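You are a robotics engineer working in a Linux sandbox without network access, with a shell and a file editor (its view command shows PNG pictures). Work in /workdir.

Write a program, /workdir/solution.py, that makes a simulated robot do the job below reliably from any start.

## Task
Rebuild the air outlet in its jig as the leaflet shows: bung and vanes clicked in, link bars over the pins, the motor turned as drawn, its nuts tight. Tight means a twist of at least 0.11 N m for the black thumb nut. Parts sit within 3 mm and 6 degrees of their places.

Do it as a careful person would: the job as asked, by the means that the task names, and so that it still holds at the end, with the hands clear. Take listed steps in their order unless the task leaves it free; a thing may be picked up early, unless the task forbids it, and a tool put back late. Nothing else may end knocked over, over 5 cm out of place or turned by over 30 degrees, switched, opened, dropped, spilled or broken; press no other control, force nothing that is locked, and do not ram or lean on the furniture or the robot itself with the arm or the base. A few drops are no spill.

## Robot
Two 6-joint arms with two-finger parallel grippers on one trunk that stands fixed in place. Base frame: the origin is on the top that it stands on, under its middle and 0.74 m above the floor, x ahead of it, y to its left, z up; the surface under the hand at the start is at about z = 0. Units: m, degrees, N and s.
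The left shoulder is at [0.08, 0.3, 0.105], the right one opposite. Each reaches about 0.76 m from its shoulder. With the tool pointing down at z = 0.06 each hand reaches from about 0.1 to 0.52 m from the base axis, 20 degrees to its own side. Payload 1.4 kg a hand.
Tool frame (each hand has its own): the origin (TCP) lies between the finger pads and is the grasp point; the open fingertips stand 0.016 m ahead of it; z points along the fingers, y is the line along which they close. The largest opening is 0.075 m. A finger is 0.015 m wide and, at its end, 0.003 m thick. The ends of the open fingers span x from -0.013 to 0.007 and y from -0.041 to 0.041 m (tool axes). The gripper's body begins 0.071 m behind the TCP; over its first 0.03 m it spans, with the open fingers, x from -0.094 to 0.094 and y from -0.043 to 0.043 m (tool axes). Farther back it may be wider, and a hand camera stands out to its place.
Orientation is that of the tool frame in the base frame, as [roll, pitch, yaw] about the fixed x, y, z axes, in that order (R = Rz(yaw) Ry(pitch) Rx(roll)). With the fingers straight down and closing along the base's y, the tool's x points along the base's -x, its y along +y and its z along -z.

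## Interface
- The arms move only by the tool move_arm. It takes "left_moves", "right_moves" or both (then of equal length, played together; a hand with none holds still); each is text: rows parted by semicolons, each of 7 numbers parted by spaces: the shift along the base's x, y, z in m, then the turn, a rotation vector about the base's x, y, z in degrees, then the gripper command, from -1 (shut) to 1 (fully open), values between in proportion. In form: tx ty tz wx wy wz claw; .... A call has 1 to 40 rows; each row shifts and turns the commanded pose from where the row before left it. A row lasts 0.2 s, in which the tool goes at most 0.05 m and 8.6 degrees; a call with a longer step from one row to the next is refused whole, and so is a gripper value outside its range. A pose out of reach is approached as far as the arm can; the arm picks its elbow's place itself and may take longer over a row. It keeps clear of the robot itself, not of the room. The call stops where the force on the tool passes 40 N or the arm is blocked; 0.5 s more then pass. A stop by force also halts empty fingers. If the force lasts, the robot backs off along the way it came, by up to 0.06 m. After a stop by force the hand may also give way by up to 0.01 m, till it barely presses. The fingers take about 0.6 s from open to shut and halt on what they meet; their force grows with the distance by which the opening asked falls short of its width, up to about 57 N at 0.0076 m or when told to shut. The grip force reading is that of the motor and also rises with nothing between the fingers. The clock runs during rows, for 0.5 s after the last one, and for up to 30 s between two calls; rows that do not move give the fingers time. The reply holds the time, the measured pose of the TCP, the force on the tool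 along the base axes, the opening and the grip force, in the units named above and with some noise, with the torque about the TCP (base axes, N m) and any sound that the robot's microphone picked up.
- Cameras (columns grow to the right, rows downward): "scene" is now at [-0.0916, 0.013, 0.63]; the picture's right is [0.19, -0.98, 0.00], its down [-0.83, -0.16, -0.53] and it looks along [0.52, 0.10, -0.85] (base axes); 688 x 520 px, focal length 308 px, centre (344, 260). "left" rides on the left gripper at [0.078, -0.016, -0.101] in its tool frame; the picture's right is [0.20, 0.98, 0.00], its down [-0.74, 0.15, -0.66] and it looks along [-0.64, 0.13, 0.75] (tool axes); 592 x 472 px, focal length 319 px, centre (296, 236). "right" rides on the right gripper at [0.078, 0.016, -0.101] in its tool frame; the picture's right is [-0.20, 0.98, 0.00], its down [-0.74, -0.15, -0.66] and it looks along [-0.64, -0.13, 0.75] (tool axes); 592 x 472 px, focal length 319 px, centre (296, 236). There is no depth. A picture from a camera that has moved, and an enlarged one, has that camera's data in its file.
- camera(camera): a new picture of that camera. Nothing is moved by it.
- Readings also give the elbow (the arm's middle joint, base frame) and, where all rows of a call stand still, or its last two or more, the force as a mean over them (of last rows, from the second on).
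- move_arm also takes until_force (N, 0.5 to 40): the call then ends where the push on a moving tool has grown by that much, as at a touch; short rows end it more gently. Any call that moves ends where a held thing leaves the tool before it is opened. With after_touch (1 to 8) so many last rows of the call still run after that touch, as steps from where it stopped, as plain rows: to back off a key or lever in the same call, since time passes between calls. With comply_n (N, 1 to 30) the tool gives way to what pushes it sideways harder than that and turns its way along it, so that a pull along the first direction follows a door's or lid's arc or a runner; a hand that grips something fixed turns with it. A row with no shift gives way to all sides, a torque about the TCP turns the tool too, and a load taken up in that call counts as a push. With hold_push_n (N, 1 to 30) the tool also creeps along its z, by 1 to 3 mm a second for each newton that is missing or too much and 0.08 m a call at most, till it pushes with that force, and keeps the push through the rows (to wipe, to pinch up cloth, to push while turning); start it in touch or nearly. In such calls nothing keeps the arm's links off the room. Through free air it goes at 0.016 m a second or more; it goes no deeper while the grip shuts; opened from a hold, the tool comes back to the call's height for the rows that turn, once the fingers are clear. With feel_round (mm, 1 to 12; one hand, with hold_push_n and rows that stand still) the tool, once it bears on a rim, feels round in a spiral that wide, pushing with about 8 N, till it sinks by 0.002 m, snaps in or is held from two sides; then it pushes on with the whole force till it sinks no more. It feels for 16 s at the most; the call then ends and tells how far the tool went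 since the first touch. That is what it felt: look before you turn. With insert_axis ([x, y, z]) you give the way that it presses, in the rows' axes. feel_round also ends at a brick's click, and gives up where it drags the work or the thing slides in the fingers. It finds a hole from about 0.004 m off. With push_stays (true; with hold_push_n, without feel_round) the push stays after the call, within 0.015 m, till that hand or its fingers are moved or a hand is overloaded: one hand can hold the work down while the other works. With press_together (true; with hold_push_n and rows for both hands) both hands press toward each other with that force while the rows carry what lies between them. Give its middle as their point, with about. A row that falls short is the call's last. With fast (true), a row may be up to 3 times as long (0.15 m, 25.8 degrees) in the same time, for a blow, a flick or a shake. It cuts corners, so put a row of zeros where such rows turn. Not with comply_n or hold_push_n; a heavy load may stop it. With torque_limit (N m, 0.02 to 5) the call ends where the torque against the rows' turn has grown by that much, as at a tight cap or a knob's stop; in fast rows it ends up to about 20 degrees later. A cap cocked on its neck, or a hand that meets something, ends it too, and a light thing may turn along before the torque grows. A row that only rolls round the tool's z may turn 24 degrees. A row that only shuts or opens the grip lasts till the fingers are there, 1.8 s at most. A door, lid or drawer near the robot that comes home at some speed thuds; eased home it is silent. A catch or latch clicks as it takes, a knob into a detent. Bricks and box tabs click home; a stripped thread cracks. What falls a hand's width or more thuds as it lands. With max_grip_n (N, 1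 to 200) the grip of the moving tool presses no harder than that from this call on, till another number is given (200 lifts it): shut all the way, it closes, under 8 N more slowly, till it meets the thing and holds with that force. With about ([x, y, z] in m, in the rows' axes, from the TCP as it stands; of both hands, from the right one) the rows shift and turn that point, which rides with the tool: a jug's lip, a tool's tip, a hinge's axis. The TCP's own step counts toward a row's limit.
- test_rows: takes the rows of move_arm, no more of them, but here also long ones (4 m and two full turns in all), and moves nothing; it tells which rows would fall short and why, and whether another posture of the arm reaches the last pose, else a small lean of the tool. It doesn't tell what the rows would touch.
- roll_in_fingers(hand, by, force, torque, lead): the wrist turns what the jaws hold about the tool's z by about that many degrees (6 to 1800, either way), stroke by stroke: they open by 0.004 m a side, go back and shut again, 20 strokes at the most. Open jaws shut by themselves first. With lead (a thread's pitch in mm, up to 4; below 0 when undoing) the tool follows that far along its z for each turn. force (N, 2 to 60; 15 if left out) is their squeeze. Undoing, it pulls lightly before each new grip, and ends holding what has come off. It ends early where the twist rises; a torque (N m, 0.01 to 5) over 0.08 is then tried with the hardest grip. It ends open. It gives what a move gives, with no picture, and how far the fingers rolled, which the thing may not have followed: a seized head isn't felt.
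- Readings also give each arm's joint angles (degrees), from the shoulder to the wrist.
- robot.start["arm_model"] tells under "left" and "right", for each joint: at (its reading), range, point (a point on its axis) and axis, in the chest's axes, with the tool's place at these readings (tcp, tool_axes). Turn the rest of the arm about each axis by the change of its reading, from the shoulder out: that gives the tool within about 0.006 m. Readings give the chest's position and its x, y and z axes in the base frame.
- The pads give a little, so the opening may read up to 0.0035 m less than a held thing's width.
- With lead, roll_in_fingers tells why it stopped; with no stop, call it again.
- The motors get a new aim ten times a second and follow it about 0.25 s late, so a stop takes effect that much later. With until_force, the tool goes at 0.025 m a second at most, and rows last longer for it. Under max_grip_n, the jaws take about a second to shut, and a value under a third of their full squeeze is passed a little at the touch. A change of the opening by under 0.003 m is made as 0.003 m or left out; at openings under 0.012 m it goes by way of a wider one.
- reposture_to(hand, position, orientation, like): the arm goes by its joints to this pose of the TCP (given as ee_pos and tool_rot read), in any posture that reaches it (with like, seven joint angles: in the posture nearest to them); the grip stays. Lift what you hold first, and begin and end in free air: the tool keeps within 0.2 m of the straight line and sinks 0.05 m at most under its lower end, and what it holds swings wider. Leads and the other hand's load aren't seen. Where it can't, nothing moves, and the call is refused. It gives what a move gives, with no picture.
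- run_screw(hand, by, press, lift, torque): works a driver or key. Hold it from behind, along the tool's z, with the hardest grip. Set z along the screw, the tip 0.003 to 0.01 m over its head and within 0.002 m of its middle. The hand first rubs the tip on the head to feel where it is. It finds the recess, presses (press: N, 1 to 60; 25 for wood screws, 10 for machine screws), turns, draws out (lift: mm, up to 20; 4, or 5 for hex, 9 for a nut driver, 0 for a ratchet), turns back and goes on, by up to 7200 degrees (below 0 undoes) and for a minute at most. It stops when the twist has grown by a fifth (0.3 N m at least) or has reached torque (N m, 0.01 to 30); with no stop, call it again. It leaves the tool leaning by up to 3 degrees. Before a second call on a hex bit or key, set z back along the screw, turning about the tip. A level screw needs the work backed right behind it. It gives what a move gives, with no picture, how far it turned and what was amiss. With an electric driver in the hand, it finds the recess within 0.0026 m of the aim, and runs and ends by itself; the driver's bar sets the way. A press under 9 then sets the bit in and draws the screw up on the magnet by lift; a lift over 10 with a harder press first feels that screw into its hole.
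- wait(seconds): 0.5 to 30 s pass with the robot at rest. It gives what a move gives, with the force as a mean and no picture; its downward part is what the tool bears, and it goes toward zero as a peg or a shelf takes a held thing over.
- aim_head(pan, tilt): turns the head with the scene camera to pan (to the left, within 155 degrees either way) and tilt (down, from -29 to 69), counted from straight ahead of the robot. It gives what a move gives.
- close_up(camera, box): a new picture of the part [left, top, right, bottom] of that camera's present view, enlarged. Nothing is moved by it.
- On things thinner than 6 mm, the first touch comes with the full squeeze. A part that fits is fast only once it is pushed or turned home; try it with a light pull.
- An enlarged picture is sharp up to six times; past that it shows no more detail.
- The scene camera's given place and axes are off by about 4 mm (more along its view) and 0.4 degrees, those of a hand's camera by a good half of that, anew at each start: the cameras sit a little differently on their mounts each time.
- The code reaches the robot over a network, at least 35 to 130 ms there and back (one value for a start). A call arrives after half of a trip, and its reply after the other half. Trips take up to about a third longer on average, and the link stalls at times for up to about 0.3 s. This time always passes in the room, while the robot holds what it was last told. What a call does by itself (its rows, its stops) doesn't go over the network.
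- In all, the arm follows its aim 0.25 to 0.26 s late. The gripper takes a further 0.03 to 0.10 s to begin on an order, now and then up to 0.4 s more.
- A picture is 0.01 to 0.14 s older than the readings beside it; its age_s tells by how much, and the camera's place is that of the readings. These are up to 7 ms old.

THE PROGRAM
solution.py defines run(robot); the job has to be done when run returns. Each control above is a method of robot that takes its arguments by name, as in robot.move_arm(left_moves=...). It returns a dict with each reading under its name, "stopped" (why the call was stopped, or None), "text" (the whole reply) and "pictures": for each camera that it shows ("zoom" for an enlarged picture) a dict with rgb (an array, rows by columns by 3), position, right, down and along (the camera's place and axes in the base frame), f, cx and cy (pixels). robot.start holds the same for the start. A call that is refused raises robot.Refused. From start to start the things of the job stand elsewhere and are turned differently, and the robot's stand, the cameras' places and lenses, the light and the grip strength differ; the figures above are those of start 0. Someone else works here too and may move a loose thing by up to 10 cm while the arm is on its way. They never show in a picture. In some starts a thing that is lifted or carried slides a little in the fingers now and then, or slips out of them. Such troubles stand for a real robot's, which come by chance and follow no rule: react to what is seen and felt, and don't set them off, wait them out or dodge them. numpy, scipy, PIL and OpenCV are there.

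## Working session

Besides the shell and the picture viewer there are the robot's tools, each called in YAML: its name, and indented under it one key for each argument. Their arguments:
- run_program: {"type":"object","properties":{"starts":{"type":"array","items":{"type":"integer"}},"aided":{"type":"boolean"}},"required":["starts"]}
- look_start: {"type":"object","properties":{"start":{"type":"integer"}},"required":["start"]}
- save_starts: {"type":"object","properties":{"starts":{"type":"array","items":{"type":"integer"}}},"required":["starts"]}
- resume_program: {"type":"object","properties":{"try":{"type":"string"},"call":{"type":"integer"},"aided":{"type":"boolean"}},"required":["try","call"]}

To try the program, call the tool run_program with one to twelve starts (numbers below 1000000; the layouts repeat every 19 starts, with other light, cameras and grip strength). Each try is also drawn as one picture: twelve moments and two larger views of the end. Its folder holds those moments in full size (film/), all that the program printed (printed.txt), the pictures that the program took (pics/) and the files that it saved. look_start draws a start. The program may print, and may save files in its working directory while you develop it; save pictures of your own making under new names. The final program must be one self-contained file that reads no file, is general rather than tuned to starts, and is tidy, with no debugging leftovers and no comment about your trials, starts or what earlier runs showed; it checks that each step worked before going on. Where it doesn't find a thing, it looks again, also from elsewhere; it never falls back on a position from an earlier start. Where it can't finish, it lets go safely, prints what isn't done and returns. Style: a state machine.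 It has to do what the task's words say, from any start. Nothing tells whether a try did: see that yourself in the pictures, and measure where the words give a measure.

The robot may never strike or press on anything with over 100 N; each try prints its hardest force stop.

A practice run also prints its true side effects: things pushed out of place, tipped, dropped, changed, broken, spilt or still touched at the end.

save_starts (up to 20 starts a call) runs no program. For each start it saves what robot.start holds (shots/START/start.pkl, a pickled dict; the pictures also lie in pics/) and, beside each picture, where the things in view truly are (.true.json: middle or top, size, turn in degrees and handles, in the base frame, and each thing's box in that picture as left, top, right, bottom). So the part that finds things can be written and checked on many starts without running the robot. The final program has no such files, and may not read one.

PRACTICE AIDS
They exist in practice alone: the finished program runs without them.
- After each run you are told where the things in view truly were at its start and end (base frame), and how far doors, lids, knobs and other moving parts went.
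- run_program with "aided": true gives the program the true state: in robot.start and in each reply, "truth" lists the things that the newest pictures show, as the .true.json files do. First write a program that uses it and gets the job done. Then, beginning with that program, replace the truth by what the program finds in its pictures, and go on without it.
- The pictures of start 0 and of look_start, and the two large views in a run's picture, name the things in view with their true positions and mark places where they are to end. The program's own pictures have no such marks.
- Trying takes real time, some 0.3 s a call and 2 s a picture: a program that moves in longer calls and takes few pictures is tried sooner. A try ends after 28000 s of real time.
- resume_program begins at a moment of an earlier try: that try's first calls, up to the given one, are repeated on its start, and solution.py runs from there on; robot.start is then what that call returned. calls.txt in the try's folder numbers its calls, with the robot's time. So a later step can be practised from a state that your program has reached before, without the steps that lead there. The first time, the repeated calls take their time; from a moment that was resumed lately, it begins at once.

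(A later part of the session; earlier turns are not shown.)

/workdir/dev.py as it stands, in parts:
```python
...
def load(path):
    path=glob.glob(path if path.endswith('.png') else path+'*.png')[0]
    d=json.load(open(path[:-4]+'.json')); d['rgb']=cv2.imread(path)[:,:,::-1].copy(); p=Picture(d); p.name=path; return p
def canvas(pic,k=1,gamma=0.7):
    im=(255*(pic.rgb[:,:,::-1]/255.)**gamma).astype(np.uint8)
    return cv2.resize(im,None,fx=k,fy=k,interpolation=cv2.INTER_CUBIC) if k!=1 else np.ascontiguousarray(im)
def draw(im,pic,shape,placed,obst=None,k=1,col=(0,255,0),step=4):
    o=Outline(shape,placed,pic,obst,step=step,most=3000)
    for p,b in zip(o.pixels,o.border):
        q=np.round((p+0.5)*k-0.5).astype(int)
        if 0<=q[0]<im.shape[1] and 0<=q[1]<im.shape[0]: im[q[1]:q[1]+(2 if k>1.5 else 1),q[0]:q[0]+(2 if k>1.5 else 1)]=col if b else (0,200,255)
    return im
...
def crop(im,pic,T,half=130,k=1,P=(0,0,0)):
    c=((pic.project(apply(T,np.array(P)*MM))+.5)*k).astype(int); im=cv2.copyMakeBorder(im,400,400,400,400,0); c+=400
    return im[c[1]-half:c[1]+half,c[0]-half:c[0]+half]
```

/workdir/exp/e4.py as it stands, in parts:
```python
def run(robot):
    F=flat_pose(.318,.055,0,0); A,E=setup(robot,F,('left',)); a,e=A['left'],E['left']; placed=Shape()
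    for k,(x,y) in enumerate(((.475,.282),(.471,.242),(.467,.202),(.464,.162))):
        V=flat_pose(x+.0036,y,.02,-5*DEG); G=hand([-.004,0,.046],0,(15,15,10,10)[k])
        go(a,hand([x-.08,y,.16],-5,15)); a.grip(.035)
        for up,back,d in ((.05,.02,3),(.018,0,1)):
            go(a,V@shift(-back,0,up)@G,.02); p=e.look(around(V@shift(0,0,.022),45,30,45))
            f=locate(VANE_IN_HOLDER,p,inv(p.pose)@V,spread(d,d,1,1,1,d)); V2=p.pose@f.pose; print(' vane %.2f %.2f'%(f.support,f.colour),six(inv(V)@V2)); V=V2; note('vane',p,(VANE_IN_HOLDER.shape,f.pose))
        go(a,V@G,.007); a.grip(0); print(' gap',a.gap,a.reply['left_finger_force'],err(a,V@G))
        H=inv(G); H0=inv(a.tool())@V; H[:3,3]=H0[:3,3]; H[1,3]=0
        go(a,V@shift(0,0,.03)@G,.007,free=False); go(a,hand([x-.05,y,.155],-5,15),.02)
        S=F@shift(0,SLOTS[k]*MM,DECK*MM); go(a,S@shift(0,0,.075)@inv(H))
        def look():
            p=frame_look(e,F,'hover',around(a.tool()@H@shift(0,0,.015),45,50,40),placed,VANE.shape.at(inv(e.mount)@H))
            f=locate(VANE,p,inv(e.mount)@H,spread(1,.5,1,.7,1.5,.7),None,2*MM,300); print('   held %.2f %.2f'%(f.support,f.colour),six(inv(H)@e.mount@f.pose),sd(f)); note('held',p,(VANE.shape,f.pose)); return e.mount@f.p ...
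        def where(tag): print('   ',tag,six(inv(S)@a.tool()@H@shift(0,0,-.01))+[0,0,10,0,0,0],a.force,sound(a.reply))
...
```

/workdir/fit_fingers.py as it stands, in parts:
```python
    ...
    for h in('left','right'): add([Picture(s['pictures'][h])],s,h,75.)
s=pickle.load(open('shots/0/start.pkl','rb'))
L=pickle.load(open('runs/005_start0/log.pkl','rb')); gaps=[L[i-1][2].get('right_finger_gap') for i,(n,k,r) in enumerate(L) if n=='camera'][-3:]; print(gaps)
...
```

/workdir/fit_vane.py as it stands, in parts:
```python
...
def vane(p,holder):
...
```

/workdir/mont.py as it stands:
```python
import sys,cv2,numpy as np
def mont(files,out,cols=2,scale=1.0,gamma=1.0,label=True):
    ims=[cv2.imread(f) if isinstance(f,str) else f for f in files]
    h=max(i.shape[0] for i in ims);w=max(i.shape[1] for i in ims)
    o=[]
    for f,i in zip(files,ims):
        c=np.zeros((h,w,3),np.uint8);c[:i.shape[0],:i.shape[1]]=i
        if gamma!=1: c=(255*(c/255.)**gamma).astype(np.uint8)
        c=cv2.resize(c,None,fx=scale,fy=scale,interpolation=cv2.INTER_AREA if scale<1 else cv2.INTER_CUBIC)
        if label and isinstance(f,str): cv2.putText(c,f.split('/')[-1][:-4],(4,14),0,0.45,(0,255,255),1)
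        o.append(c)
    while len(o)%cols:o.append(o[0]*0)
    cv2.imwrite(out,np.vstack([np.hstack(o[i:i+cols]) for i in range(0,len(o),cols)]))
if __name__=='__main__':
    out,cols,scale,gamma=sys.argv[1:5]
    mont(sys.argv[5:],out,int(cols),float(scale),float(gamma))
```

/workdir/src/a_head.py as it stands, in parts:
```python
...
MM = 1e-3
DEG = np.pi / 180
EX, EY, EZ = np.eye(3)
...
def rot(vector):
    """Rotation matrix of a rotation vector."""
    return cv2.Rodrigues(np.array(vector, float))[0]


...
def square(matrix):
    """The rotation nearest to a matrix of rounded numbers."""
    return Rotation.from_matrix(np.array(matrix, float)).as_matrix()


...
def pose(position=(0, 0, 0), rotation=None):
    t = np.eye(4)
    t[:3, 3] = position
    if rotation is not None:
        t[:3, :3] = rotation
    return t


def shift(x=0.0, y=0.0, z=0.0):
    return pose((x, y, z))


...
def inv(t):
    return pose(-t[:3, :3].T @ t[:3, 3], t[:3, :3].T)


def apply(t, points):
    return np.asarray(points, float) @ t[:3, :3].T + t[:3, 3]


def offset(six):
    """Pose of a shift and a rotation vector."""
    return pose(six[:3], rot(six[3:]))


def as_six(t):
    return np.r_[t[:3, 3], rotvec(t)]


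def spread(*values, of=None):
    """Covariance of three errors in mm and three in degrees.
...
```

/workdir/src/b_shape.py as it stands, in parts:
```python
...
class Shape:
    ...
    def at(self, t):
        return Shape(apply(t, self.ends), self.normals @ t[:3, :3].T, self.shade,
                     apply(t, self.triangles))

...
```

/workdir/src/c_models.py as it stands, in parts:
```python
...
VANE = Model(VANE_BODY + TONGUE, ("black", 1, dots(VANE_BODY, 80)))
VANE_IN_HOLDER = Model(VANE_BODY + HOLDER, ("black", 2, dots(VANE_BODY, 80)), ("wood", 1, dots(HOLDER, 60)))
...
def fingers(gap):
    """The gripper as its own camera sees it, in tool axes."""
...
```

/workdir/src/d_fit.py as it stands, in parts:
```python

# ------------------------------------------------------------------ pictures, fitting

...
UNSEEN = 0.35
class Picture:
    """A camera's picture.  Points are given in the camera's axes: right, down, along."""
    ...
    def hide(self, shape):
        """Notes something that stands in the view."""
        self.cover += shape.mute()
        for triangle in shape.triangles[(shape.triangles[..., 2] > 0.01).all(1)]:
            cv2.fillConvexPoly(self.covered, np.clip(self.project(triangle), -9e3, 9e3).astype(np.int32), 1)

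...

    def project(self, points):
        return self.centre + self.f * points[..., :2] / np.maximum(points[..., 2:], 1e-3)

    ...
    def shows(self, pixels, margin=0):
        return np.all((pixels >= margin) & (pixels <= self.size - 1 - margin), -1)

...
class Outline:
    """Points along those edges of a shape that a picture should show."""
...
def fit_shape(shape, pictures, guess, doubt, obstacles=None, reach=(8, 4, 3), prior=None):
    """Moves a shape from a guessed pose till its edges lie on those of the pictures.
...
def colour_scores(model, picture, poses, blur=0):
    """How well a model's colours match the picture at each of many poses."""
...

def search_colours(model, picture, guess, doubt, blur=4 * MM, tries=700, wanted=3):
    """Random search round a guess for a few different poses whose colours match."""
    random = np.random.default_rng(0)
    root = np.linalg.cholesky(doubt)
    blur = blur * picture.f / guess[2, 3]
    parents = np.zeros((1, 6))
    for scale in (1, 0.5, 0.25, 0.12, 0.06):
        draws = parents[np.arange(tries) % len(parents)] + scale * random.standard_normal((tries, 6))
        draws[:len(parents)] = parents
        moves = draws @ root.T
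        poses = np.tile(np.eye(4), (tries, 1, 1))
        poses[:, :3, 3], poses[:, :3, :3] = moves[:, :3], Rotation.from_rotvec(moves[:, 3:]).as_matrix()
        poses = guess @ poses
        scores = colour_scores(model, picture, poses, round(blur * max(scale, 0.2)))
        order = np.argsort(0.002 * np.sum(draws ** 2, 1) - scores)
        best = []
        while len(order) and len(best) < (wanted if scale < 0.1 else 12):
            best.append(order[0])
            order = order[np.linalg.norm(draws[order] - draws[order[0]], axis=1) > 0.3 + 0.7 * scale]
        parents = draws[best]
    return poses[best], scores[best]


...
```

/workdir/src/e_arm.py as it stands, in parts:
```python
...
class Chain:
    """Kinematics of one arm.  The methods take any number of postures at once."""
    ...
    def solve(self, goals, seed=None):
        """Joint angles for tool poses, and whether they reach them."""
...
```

View /workdir/tmp/m.png

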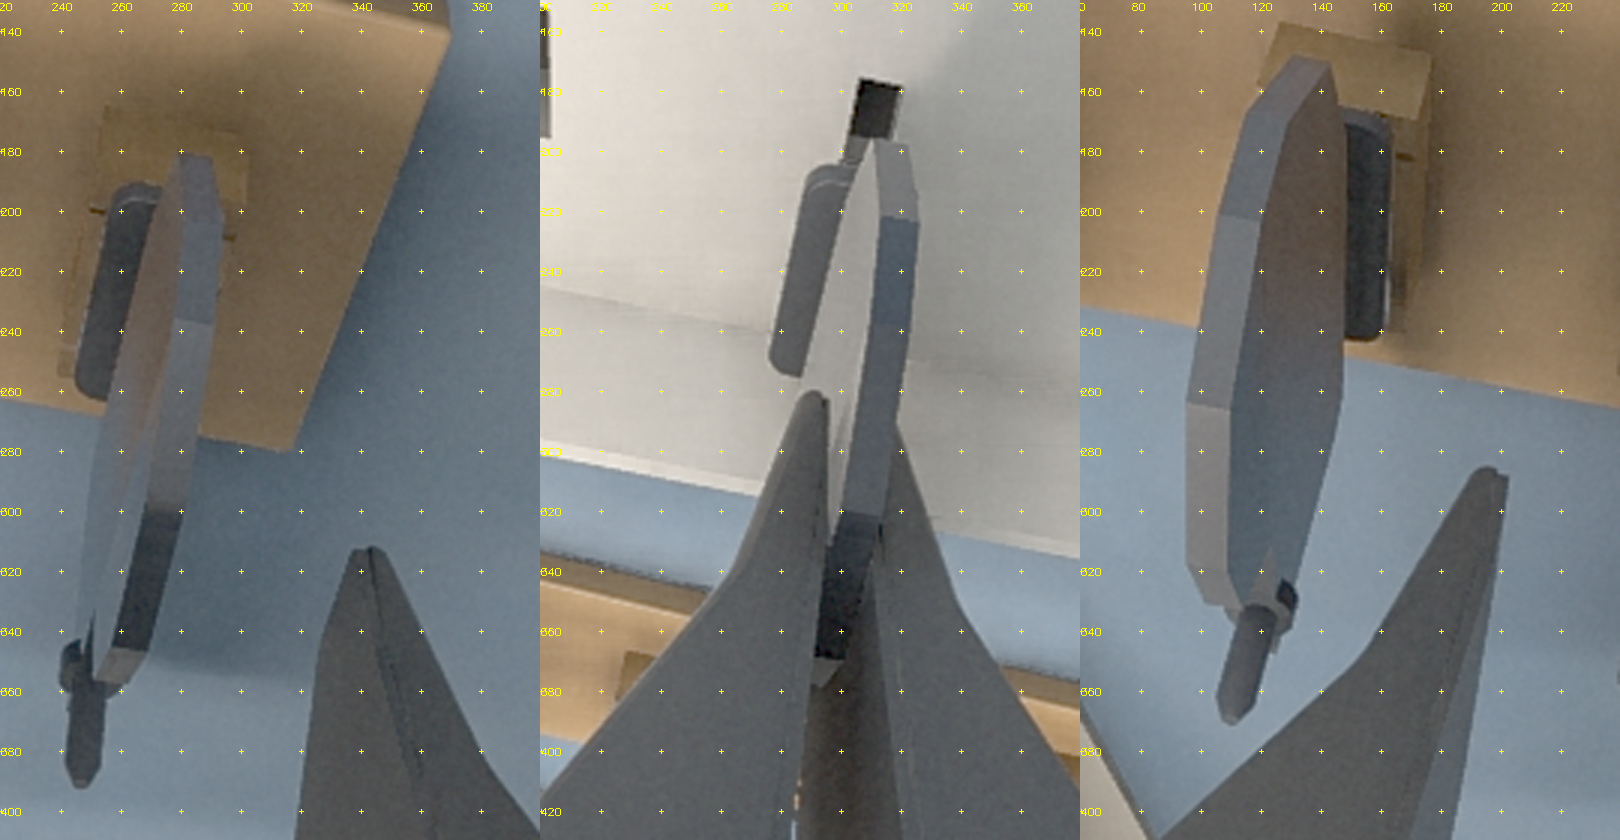

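```bash
cd /workdir; python3 - <<'E'
from dev import *
par,gs=pickle.load(open('tmp/vane.pkl','rb'))
ims=[]
for g in gs:
    p=g['pics'][-1]; print(p.name)
    k=min(3.2,5.2*g['pose'][2,3]*1000/p.f)
    sh=VANE.shape if g['arg']==(0,) else VANE_IN_HOLDER.shape
    ims.append(crop(draw(canvas(p,k,.5),p,sh,g['pose'],g.get('obst'),step=3,k=k,col=(0,0,255)),p,g['pose'],230,k,(0,0,20)))
mont(ims,'tmp/a.png',4,1)
E
```

```text
runs/005_start0/pics/023_zoom.png
runs/005_start0/pics/035_zoom.png
runs/005_start0/pics/029_zoom.png
runs/002_start12/pics/009_zoom.png
runs/002_start12/pics/009_zoom.png
runs/010_start0/pics/045_zoom.png
runs/010_start0/pics/050_zoom.png
runs/010_start0/pics/030_zoom.png
runs/010_start0/pics/030_zoom.png
runs/010_start0/pics/030_zoom.png
runs/010_start0/pics/033_zoom.png
runs/010_start0/pics/033_zoom.png
```

View /workdir/tmp/a.png

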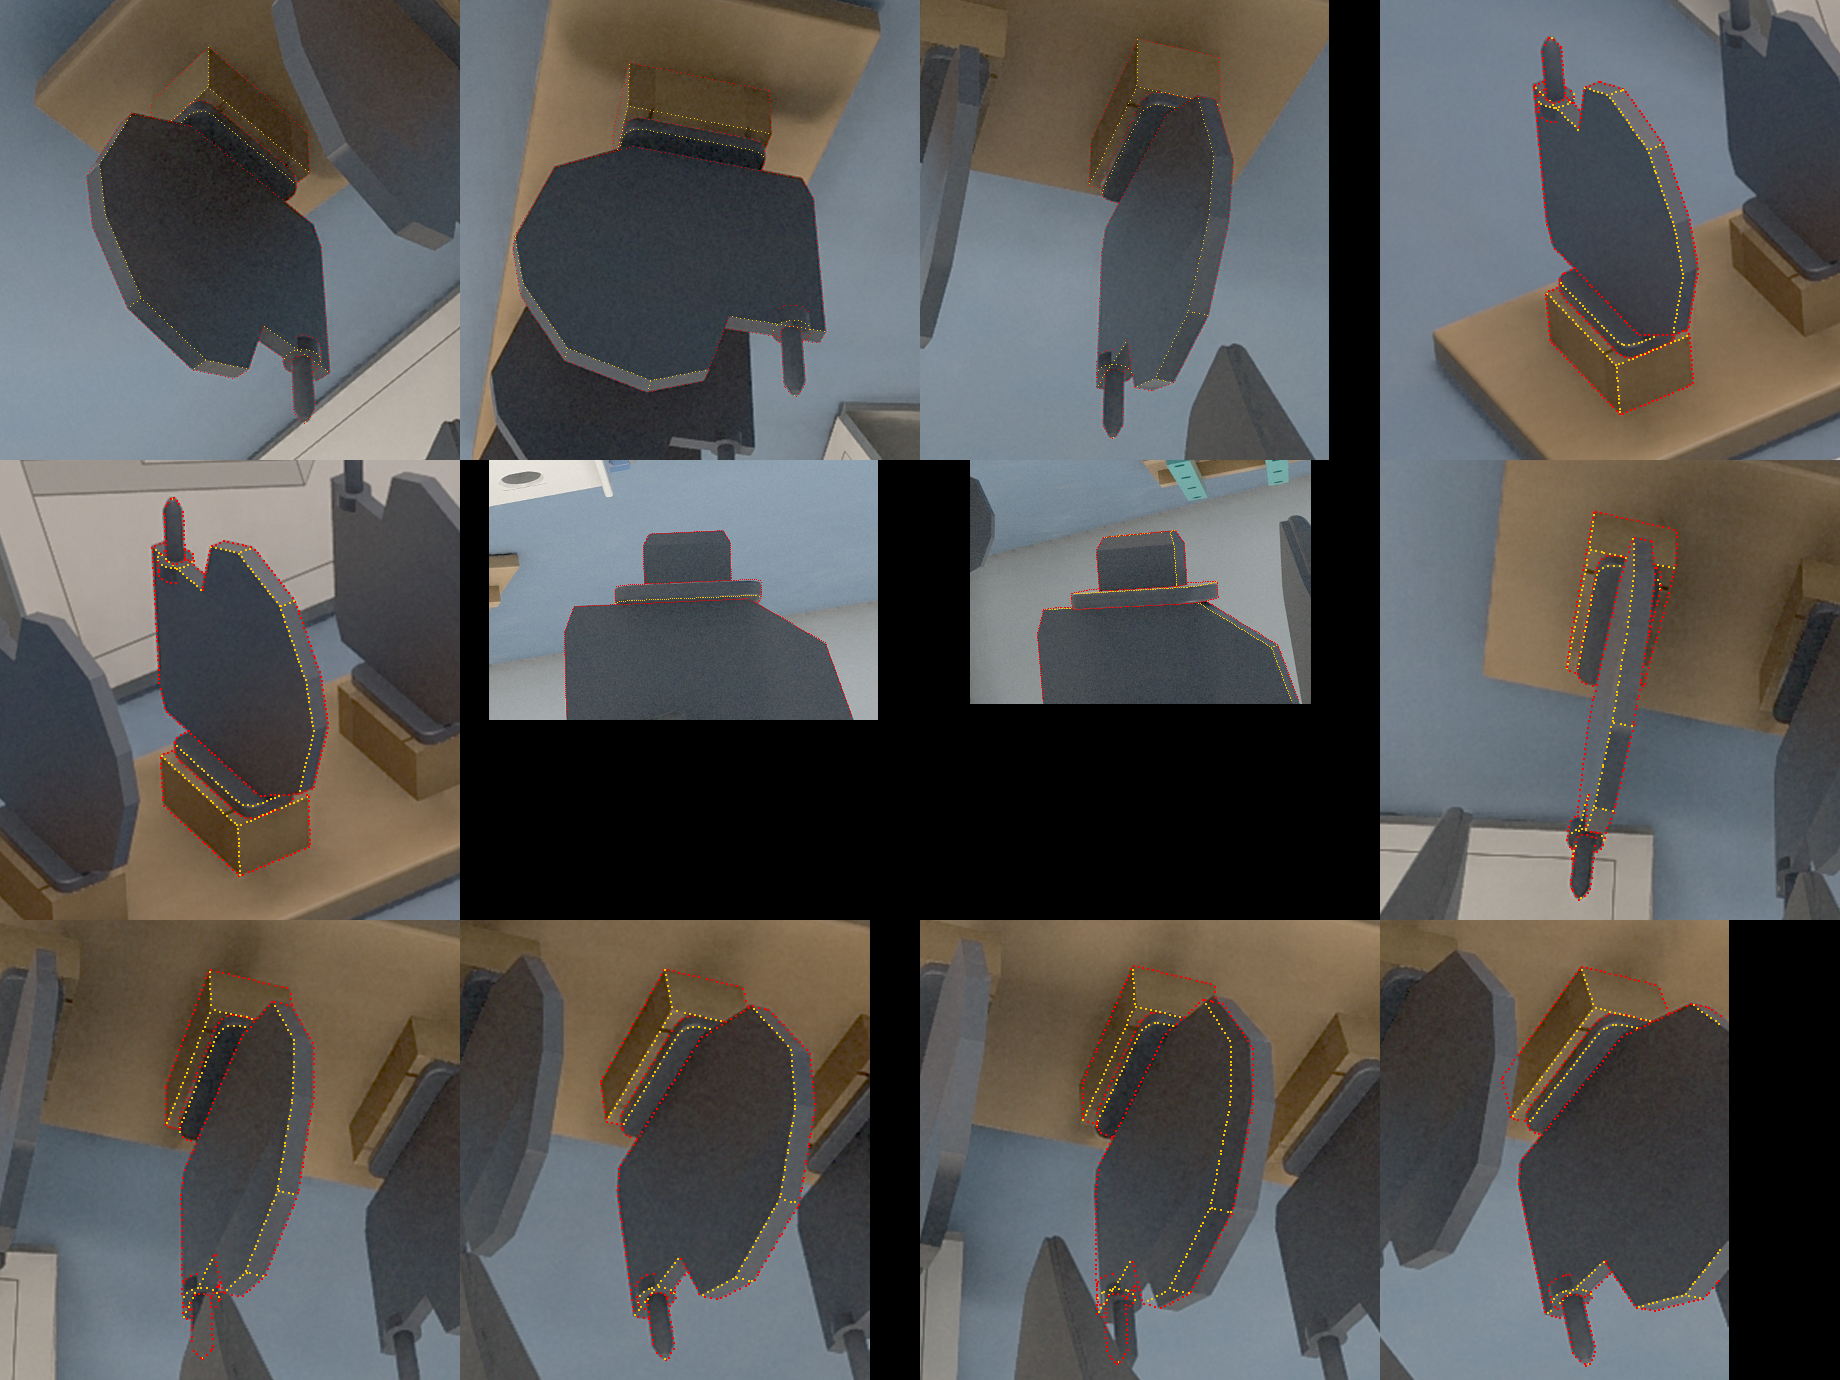

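```bash
cd /workdir; ls shots/0 shots/0/pics; python3 - <<'E'
import json
d=json.load(open('shots/0/pics/000_scene.true.json'))
print(type(d), d.keys() if isinstance(d,dict) else len(d))
for t in (d if isinstance(d,list) else d[list(d)[0]]): print(t)
E
python3 mont.py tmp/m.png 3 0.9 0.8 shots/{0,1,2,3,4,5}/pics/000_scene.png; cat runs/003_start*/calls.txt | wc -l; ls -la --time-style=full-iso runs/003_start*/printed.txt
```

```text
shots/0:
pics
start.pkl

shots/0/pics:
000_left.json
000_left.png
000_left.true.json
000_right.json
000_right.png
000_right.true.json
000_scene.json
000_scene.png
000_scene.true.json
<class 'dict'> dict_keys(['time_s', 'things'])
6
-rw-r--r-- 1 agent agent  3 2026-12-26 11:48:52.437142684 +0000 runs/003_start0/printed.txt
-rw-r--r-- 1 agent agent  3 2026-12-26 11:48:51.861142660 +0000 runs/003_start1/printed.txt
-rw-r--r-- 1 agent agent  3 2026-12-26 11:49:03.585143154 +0000 runs/003_start2/printed.txt
-rw-r--r-- 1 agent agent  3 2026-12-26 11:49:03.233143139 +0000 runs/003_start3/printed.txt
-rw-r--r-- 1 agent agent 50 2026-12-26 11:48:50.833142616 +0000 runs/003_start4/printed.txt
-rw-r--r-- 1 agent agent  3 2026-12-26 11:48:51.373142639 +0000 runs/003_start5/printed.txtTraceback (most recent call last):
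  File "<stdin>", line 4, in <module>
TypeError: 'float' object is not iterable
```

View /workdir/tmp/m.png

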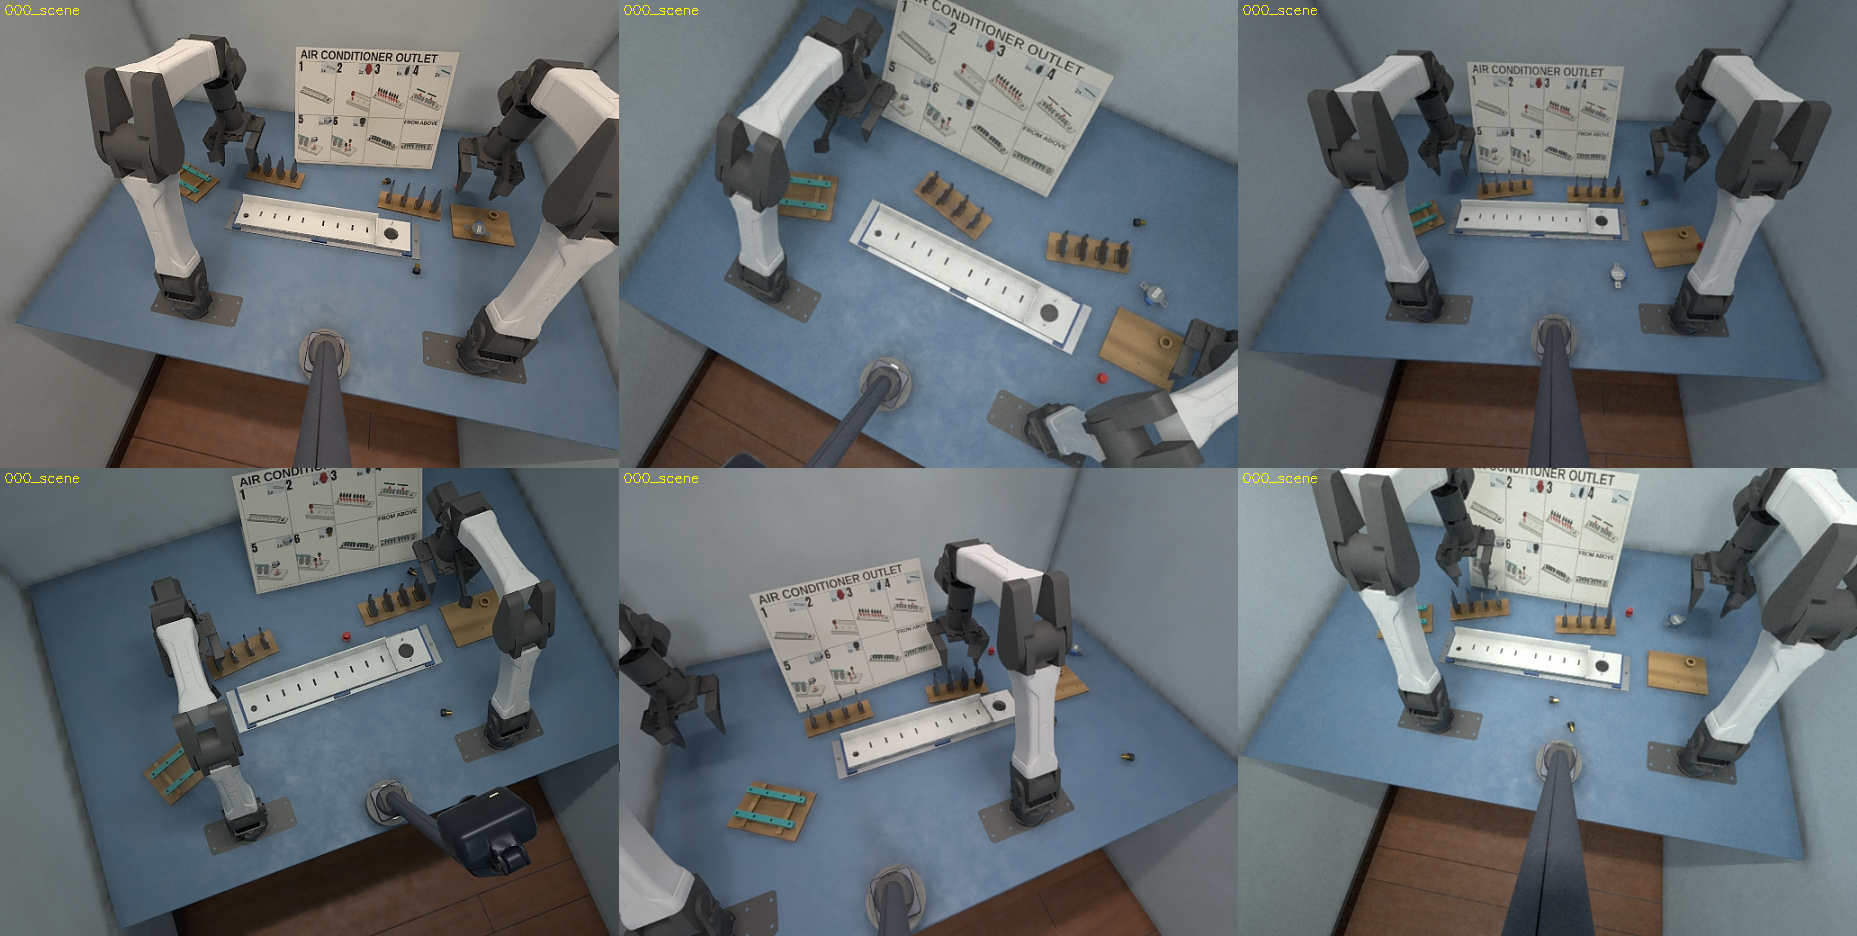

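```bash
cd /workdir; python3 - <<'E'
import json
d=json.load(open('shots/1/pics/000_scene.true.json'))
for t in d['things']: print(t)
E
cat fit_parts.py
```

```text
{'name': 'link bar', 'centre': [0.233, 0.342, 0.021], 'size': [0.13, 0.012, 0.008], 'yaw': -70.0, 'tilt': 0, 'foot_top_z': [0.017, 0.025], 'box': [176, 221, 232, 234]}
{'name': 'link bar', 'centre': [0.281, 0.359, 0.021], 'size': [0.13, 0.012, 0.008], 'yaw': -70.0, 'tilt': 0, 'foot_top_z': [0.017, 0.025], 'box': [190, 196, 236, 209]}
{'name': 'swing motor', 'centre': [0.397, -0.396, 0.011], 'size': [0.041, 0.066, 0.022], 'yaw': 163.0, 'tilt': 0, 'foot_top_z': [0.0, 0.022], 'box': [578, 312, 611, 343]}
{'name': 'air vane', 'centre': [0.394, 0.11, 0.042], 'size': [0.012, 0.056, 0.066], 'yaw': -103.0, 'tilt': 0, 'foot_top_z': [0.009, 0.076], 'box': [335, 189, 355, 215]}
{'name': 'air vane', 'centre': [0.385, 0.071, 0.042], 'size': [0.012, 0.056, 0.066], 'yaw': -103.0, 'tilt': 0, 'foot_top_z': [0.009, 0.076], 'box': [351, 203, 372, 228]}
{'name': 'air vane', 'centre': [0.376, 0.032, 0.042], 'size': [0.012, 0.056, 0.066], 'yaw': -103.0, 'tilt': 0, 'foot_top_z': [0.009, 0.076], 'box': [368, 216, 389, 241]}
{'name': 'air vane', 'centre': [0.368, -0.007, 0.042], 'size': [0.012, 0.056, 0.066], 'yaw': -103.0, 'tilt': 0, 'foot_top_z': [0.009, 0.076], 'box': [385, 230, 406, 255]}
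{'name': 'air vane', 'centre': [0.4, -0.19, 0.042], 'size': [0.012, 0.056, 0.066], 'yaw': -73.0, 'tilt': 0, 'foot_top_z': [0.009, 0.076], 'box': [487, 255, 500, 287]}
{'name': 'air vane', 'centre': [0.412, -0.228, 0.042], 'size': [0.012, 0.056, 0.066], 'yaw': -73.0, 'tilt': 0, 'foot_top_z': [0.009, 0.076], 'box': [509, 259, 522, 291]}
{'name': 'air vane', 'centre': [0.424, -0.266, 0.042], 'size': [0.012, 0.056, 0.066], 'yaw': -73.0, 'tilt': 0, 'foot_top_z': [0.009, 0.076], 'box': [531, 263, 545, 295]}
{'name': 'air vane', 'centre': [0.436, -0.304, 0.042], 'size': [0.012, 0.056, 0.066], 'yaw': -73.0, 'tilt': 0, 'foot_top_z': [0.009, 0.076], 'box': [552, 267, 568, 299]}
{'name': 'black thumb nut', 'centre': [0.38, -0.542, 0.009], 'size': [0.018, 0.018, 0.023], 'yaw': -173.0, 'tilt': 90, 'foot_top_z': [0.0, 0.018]}
{'name': 'black thumb nut', 'centre': [0.53, -0.315, 0.009], 'size': [0.018, 0.018, 0.023], 'yaw': -64.0, 'tilt': 90, 'foot_top_z': [0.0, 0.018], 'box': [571, 242, 586, 252]}
{'name': 'drain bung', 'centre': [0.201, -0.367, 0.013], 'size': [0.022, 0.022, 0.026], 'yaw': 72.0, 'tilt': 0, 'foot_top_z': [0.0, 0.026], 'box': [530, 414, 544, 427]}
{'name': 'motor board', 'centre': [0.293, -0.42, 0.01], 'size': [0.15, 0.11, 0.02], 'yaw': -90.0, 'tilt': 0, 'foot_top_z': [0.0, 0.02], 'box': [532, 341, 628, 435]}
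{'name': 'link board', 'centre': [0.257, 0.35, 0.009], 'size': [0.15, 0.1, 0.017], 'yaw': -70.0, 'tilt': 0, 'foot_top_z': [0.0, 0.017], 'box': [176, 190, 244, 247]}
from dev import *
UP=turn(EX,90*DEG)
def vane(p):
    o=np.array([(p['x%d'%i],p['z%d'%i]) for i in range(12)])
    s=prism(o,-p['t'],p['t']).at(UP)
    s+=prism(rounded(p['cx'],p['cy'],p['cr'],p['cx0']),0,p['cz'])
    s+=lathe([(p['pr'],p['z3']),(p['pr'],p['pz1']),(p['pr2'],p['pz'])],p['px'],n=12)
    s+=lathe([(p['br'],p['bz']),(p['br'],p['z3'])],p['px'],n=12)
    s+=box(-p['hx']+p['cx0'],p['hx']+p['cx0'],-p['hy'],p['hy'],-p['hz'],0)
    return s
vp={}
for i,(x,z) in enumerate([(13,2.5),(25,3.5),(28,8),(28,40),(10,40),(6.5,52),(-4,56),(-19,52),(-27,40),(-28,29),(-22,10),(-12,2.5)]): vp['x%d'%i]=x;vp['z%d'%i]=z
vp.update(t=1.5,cx=13,cy=6,cr=3,cx0=0,cz=2.5,pr=2,pz1=53,pr2=0.8,pz=55.5,px=23,br=3.5,bz=37,hx=13.5,hy=7.5,hz=12)
def bar(p):
    s=box(-p['w'],p['w'],-65,65,0,p['h'])
    for k in (-1.5,-.5,.5,1.5): s+=hole(rounded(p['hx'],p['hy'],p['hr'],0,k*p['pitch']),p['h'])
    return s
bp=dict(w=6,h=8,hx=2.5,hy=3,hr=2,pitch=38)
def motor(p):
    s=lathe([(p['r'],0),(p['r'],p['h']-.5),(p['r']-.5,p['h'])],n=36)
    for k in(-1,1):
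        s+=box(*sorted((k*p['r']*.92,k*33)),-p['ew'],p['ew'],p['e0'],p['e1'])+hole(rounded(p['hx'],p['hy'],p['hr'],k*p['hd']),p['e1'],0.5)
    s+=box(-p['pw'],p['pw'],-p['py'],-p['r']*.85,p['p0'],p['p1'])
    return s
mp=dict(r=17.3,h=22,ew=6,e0=8,e1=10,hx=2.7,hy=3.3,hr=2.3,hd=27,pw=7.5,py=24,p0=10,p1=20)
def bung(p): return lathe([(p['r0'],0),(p['r1'],p['z0']),(p['r1'],p['z1'])])+lathe([(11,p['z1']),(11,p['z2'])])+lathe([(p['r2'],p['z2']),(p['r2'],25.3),(p['r2']-.7,26)])
gp=dict(r0=6,r1=6.7,z0=1.5,z1=10,z2=13,r2=8)
def nut(p): return lathe([(p['r'],0),(p['r'],p['z'])])+lathe([(p['R']-p['c'],p['z']),(p['R'],p['z']+p['c']),(p['R'],23-p['c']),(p['R']-p['c'],23)])
up=dict(r=5,z=11,R=9,c=0.5)
if __name__=='__main__':
    R='runs/005_start0/pics/%03d'
    D=spread(15,15,15,4,4,4)
    ims=[]
    def do(fn,par,sig,items,half=150,P=(0,0,0),k=1.3):
        gs=[]
        for p,T,*rest in items:
            f=robust(fn(par),p,inv(p.pose)@T,D,reach=rest[0] if rest else 70); gs.append(dict(pics=[p],pose=f.pose,doubt=D))
        par=shapefit(fn,par,sig,gs,reach=(12,10,8,6,4,3,3))
        for g in gs:
            p=g['pics'][0]; ims.append(crop(draw(canvas(p,k,.55),p,fn(par),g['pose'],step=3,k=k,col=(0,0,255)),p,g['pose'],200,k,P))
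        return par,gs
    q=load('runs/002_start12/pics/009')
    out={}
    out['v']=do(vane,vp,{'*':2,'x3':.01,'x9':.01,'cr':.3,'t':.3,'z0':.3,'z11':.3},[(load(R%23),flat_pose(.464,.162,.02,-5*DEG)),(load(R%35),flat_pose(.475,.282,.02,-5*DEG)),(load(R%29),flat_pose(.475,.282,.02,-5*DEG),40),(q,flat_pose(.446,.1266,.022,5*DEG),20),(q,flat_pose(.453,.0466,.022,5*DEG),20)],P=(0,0,25))
    out['b']=do(bar,bp,{'*':1},[(load(R%41),flat_pose(.384,.477,.017,-22*DEG)),(load(R%47),flat_pose(.384,.477,.017,-22*DEG))])
    MT=flat_pose(.371,-.34,.008,76*DEG)@shift(0,.0035,0)
    out['m']=do(motor,mp,{'*':2,'h':.2},[(load(R%i),MT) for i in (72,78,84)],P=(0,0,10))
    out['g']=do(bung,gp,{'*':1},[(load(R%90),flat_pose(.521,-.312,0,0))],k=2,P=(0,0,13))
    NT=flat_pose(.236,-.189,.009,-10*DEG)@turn(EY,-90*DEG)@shift(0,0,-.0115)
    out['n']=do(nut,up,{'*':1,'R':.1},[(load(R%i),NT) for i in (96,102,108)],k=2,P=(0,0,12))
    mont(ims,'tmp/a.png',4,0.95)
    pickle.dump(out,open('tmp/parts.pkl','wb'))
```

```bash
cd /workdir; python3 - <<'E'
import re
s=open('src/d_fit.py').read()
s=s.replace('''    def project(self, points):
        return self.centre''','''    def edges(self):
        """For eight directions across an edge, each pixel's distance from the nearest such edge."""
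        if "edges" not in self.maps:
            light = self.smooth.mean(2, keepdims=True)
            image = cv2.GaussianBlur(light + 1.7 * (self.smooth - light), (0, 0), 0.8)
            gx, gy = (cv2.Sobel(image, -1, *way) / (6.4 + 0.16 * light) for way in ((1, 0), (0, 1)))
            xx, xy, yy = ((a * b).mean(2) for a, b in ((gx, gx), (gx, gy), (gy, gy)))
            angle = np.arctan2(2 * xy, xx - yy) / 2
            size = np.sqrt(np.hypot(2 * xy, xx - yy))
            size = 100 * np.minimum(size / max(0.35, 2.2 * np.median(size[::4, ::4])), 300)
            found = cv2.Canny((size * np.cos(angle)).astype(np.int16), (size * np.sin(angle)).astype(np.int16),
                              100, 200, L2gradient=True) > 0
            apart = [np.abs((angle * 8 / np.pi - k + 4) % 8 - 4) for k in range(8)]
            self.maps["edges"] = np.array([cv2.distanceTransform(np.uint8(~found | (a > 1.1)), cv2.DIST_L2, 3)
                                           for a in apart])
        return self.maps["edges"]

    def project(self, points):
        return self.centre''')
i=s.index('def search_colours')
s=s[:i]+'''def edge_scores(outline, picture, poses, blur):
    """How near an outline lies to the picture's edges at each of many poses."""
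    pixels = picture.project(outline.points @ poses[:, :3, :3].swapaxes(1, 2) + poses[:, None, :3, 3])
    u, v = np.clip(pixels + 0.5, 0, picture.size - 1).astype(int).transpose(2, 0, 1)
    way = np.round(np.arctan2(*outline.across.T[::-1]) * 8 / np.pi).astype(int) % 8
    near = 1 / (1 + np.square(picture.edges()[way, v, u] / blur))
    return np.where(picture.shows(pixels), near, UNSEEN).sum(1) / (len(way) + 1)


def search(model, picture, guess, doubt, obstacles=None, tries=1000, wanted=4):
    """Random search round a guess for a few different poses whose edges and colours match."""
    random = np.random.default_rng(0)
    root = np.linalg.cholesky(doubt)
    outline = Outline(model.shape, guess, picture, obstacles, 3, 110)
    if len(outline.points) < 6:
        return guess[None]

    def moved(draws):
        moves = draws @ root.T
        poses = np.tile(np.eye(4), (len(draws), 1, 1))
        poses[:, :3, 3], poses[:, :3, :3] = moves[:, :3], Rotation.from_rotvec(moves[:, 3:]).as_matrix()
        return guess @ poses

    slides = np.array([picture.project(apply(t, outline.points)) - outline.pixels for t in moved(0.01 * np.eye(6))])
    slides = 100 * slides.reshape(6, -1) / np.sqrt(len(outline.points))
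    strengths, ways = np.linalg.eigh(slides @ slides.T)
    strengths = np.sqrt(np.abs(strengths)) + 1e-6
    parents, width = np.zeros((1, 6)), 1.3 * strengths.max()
    while True:
        draws = random.standard_normal((tries, 6)) * np.minimum(width / strengths, 1.3 if len(parents) == 1 else 0.5)
        draws = parents[np.arange(tries) % len(parents)] + draws @ ways.T
        draws[:len(parents)] = parents
        poses = moved(draws)
        scores = (edge_scores(outline, picture, poses, 1 + 0.2 * width) - 0.004 * np.sum(draws ** 2, 1)
                  + 0.5 * colour_scores(model, picture, poses, 2 ** round(np.log2(0.5 + 0.2 * width)) // 1))
        order, best = np.argsort(-scores), []
        while len(order) and len(best) < (wanted if width < 1.5 else 14):
            best.append(order[0])
            order = order[np.linalg.norm((draws[order] - draws[order[0]]) @ slides, axis=1) > 2 + 0.5 * width]
        if width < 1.5:
            return poses[best][scores[best] > scores.max() - 0.15]
        parents, width = draws[best], 0.45 * width


def locate(model, picture, guess, doubt, obstacles=None, tries=1000):
    """The best fit of a model near a guess."""
    fits = [fit_shape(model.shape, [picture], start, doubt, obstacles, (5, 3), guess)
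            for start in search(model, picture, guess, doubt, obstacles, tries)]
    for fit in fits:
        fit.colour = colour_scores(model, picture, fit.pose[None])[0]
        away = as_six(inv(guess) @ fit.pose)
        fit.merit = fit.support + 0.5 * fit.colour - 0.003 * away @ np.linalg.solve(doubt, away)
    return max(fits, key=lambda fit: fit.merit)
'''
open('src/d_fit.py','w').write(s)
E
cat > t1.py <<'E'
from dev import *
import time
R='runs/012_start0/pics/'
cast=load(R+'000_left').cast()
mount=None
ims=[]
st=pickle.load(open('shots/0/start.pkl','rb')); c=Chain(st,'left'); M=inv(c.home)@Picture(st['pictures']['left']).pose; M[:3,3]=np.array([75.24,-14.33,-98.93])*MM
DOWN=np.diag([-1.,1,-1])
def hand(p,yaw=0,tilt=0,roll=0): return pose(p,rot(EZ*yaw*DEG)@rot(-EY*tilt*DEG)@rot(EX*roll*DEG)@DOWN)
def six(T): return as_six(T)*np.r_[[1000]*3,[1/DEG]*3]
rng=np.random.default_rng(1)
for k,(a,b,h) in enumerate(((20,22,33),(56,59,70),(87,90,101),(118,120,131))):
    G=hand([-.004,0,.046],0,(15,15,10,10)[k])
    for n,model,T,gap,D in ((a,VANE_IN_HOLDER,inv(shift(-.02,0,.05)@G@M),.035,spread(3,3,1,1,1,3)),(b,VANE_IN_HOLDER,inv(shift(0,0,.018)@G@M),.035,spread(3,3,1,1,1,3)),(h,VANE,inv(G@M),.0023,spread(3,.5,1.5,.7,1.5,.7))):
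        p=load(R+'%03d'%n); p.tints-=np.float32(cast); p.hide(fingers(gap).at(inv(M)))
        t=time.time(); p.edges(); t1=time.time(); f=locate(model,p,T,D); t2=time.time()
        out=[]
        for _ in range(6):
            g=locate(model,p,f.pose@offset(np.linalg.cholesky(D)@rng.standard_normal(6)),D); out.append('%.2f/%.1f'%(g.support,np.linalg.norm(six(inv(f.pose)@g.pose)[:3])))
        print(n,'%.2f %.2f'%(f.support,f.colour),six(inv(T)@f.pose),'t %.2f %.2f'%(t1-t,t2-t1),*out)
        ims.append(crop(draw(canvas(p,1.5,.5),p,model.shape,f.pose,step=3,k=1.5,col=(0,0,255)),p,f.pose,200,1.5,(0,0,20))[:,50:350])
mont(ims,'tmp/a.png',6,1)
cv2.imwrite('tmp/m.png',np.uint8(p.edges().min(0)<.5)*255)
E
python3 t1.py
```

```text
20 0.89 0.63 [ 1.09  0.73 -2.62  0.25 -0.65  0.01] t 0.08 0.16 0.88/1.1 0.91/0.9 0.89/1.4 0.88/1.3 0.88/1.0 0.88/1.4
22 0.90 0.50 [10.6  -0.16  0.73 -0.02 -1.07 -0.59] t 0.07 0.14 0.88/0.3 0.88/0.1 0.88/0.1 0.87/0.2 0.89/0.4 0.87/0.9
33 0.97 0.22 [ 6.69  0.43 -0.2   0.08 -1.89  0.02] t 0.07 0.09 0.97/0.5 0.98/0.3 0.97/1.1 0.97/1.4 0.97/1.2 0.98/0.2
56 0.84 0.56 [-1.29  3.31 -1.33  0.46 -0.57 -0.38] t 0.07 0.14 0.85/1.1 0.85/0.7 0.85/2.3 0.84/0.8 0.84/0.7 0.86/0.9
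59 0.89 0.46 [ 8.77  0.16  0.28  0.13 -0.83 -1.85] t 0.07 0.15 0.89/0.2 0.89/0.6 0.85/1.1 0.89/0.3 0.87/0.1 0.89/0.4
70 0.97 0.23 [ 5.82  0.36 -0.99  0.06 -1.46  0.01] t 0.07 0.09 0.95/1.3 0.95/1.2 0.92/0.2 0.94/0.6 0.95/0.8 0.95/0.9
87 0.84 0.49 [ 2.25  1.11 -1.88  0.28 -0.68 -0.28] t 0.07 0.15 0.84/1.1 0.86/1.2 0.85/0.6 0.85/1.9 0.84/1.1 0.84/1.0
90 0.85 0.44 [ 1.31  1.64 -1.33  0.65 -0.62 -1.12] t 0.07 0.14 0.86/0.1 0.86/0.5 0.84/0.4 0.84/1.1 0.84/1.0 0.87/0.6
101 0.89 0.27 [ 1.28  0.17 -1.73  0.2  -0.45 -0.04] t 0.07 0.08 0.90/0.8 0.89/1.7 0.92/1.0 0.91/0.6 0.92/1.8 0.92/2.0
118 0.81 0.39 [ 0.89  2.45 -0.89  0.29 -0.68 -0.38] t 0.08 0.14 0.82/1.0 0.80/0.7 0.82/1.8 0.81/0.2 0.79/0.6 0.80/0.1
120 0.89 0.40 [ 7.74 -1.02  1.82 -0.29 -0.44 -8.4 ] t 0.07 0.15 0.90/0.3 0.90/0.6 0.88/0.1 0.89/0.7 0.90/0.6 0.89/0.5
131 0.97 0.27 [ 5.26  0.22 -0.19  0.11 -0.41 -0.02] t 0.08 0.09 1.00/1.3 0.96/2.2 0.98/4.0 0.98/0.2 0.98/1.0 0.97/0.9
```

View /workdir/tmp/a.png

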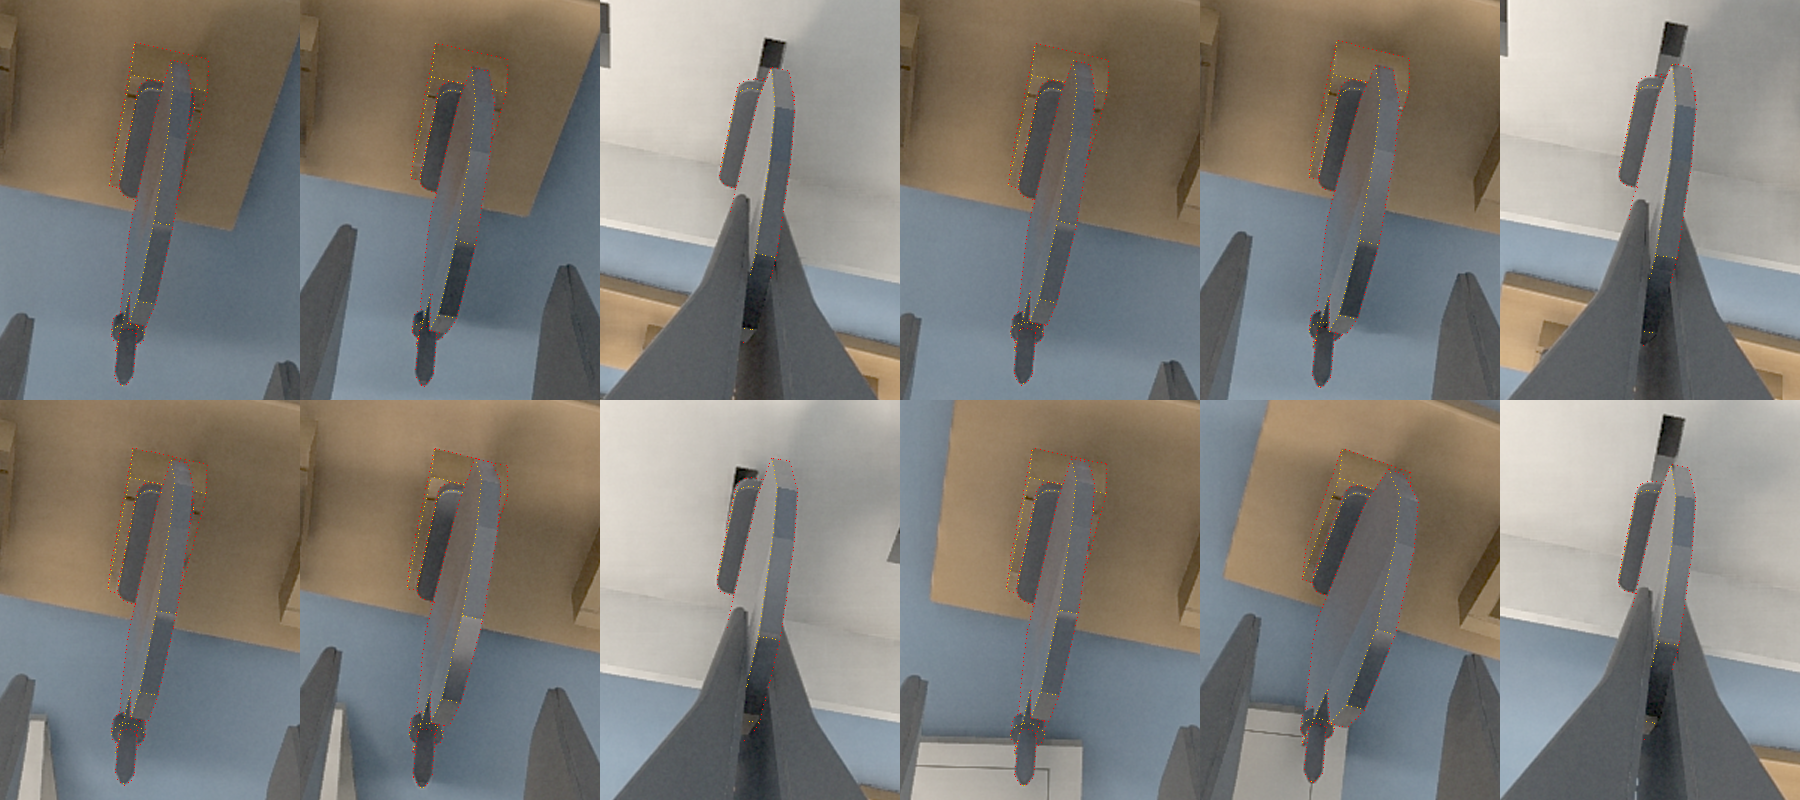

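```bash
cd /workdir; python3 - <<'E'
from dev import *
o=pickle.load(open('tmp/parts.pkl','rb'))
for k in 'bmgn': print(k,{a:round(float(b),2) for a,b in o[k][0].items()},[g['pics'][0].name[-12:] for g in o[k][1]])
R='runs/005_start0/pics/'
import os; print(sorted(f for f in os.listdir(R) if f.endswith('png')))
mont([glob.glob(R+'%03d*.png'%i)[0] for i in (40,47,71,72,78,84,90,96,102)],'tmp/m.png',3,1,.7)
E
```

```text
b {'w': 6.08, 'h': 8.0, 'hx': 2.66, 'hy': 2.69, 'hr': 1.97, 'pitch': 38.05} ['041_zoom.png', '047_zoom.png']
m {'r': 17.43, 'h': 20.88, 'ew': 6.11, 'e0': 11.35, 'e1': 11.35, 'hx': 2.62, 'hy': 2.63, 'hr': 1.99, 'hd': 27.0, 'pw': 7.88, 'py': 23.38, 'p0': 11.25, 'p1': 20.39} ['072_zoom.png', '078_zoom.png', '084_zoom.png']
g {'r0': 5.57, 'r1': 6.87, 'z0': 2.08, 'z1': 10.58, 'z2': 13.67, 'r2': 8.04} ['090_zoom.png']
n {'r': 5.3, 'z': 12.11, 'R': 9.03, 'c': 0.05} ['096_zoom.png', '102_zoom.png', '108_zoom.png']
['000_left.png', '000_right.png', '000_scene.png', '004_left.png', '005_zoom.png', '010_left.png', '011_zoom.png', '016_left.png', '017_zoom.png', '022_left.png', '023_zoom.png', '028_left.png', '029_zoom.png', '034_left.png', '035_zoom.png', '040_left.png', '041_zoom.png', '046_left.png', '047_zoom.png', '053_right.png', '054_zoom.png', '059_right.png', '060_zoom.png', '065_right.png', '066_zoom.png', '071_right.png', '072_zoom.png', '077_right.png', '078_zoom.png', '083_right.png', '084_zoom.png', '089_right.png', '090_zoom.png', '095_right.png', '096_zoom.png', '101_right.png', '102_zoom.png', '107_right.png', '108_zoom.png', '112_right.png', '113_zoom.png', '115_right.png', '116_zoom.png', '118_right.png', '119_zoom.png']
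```

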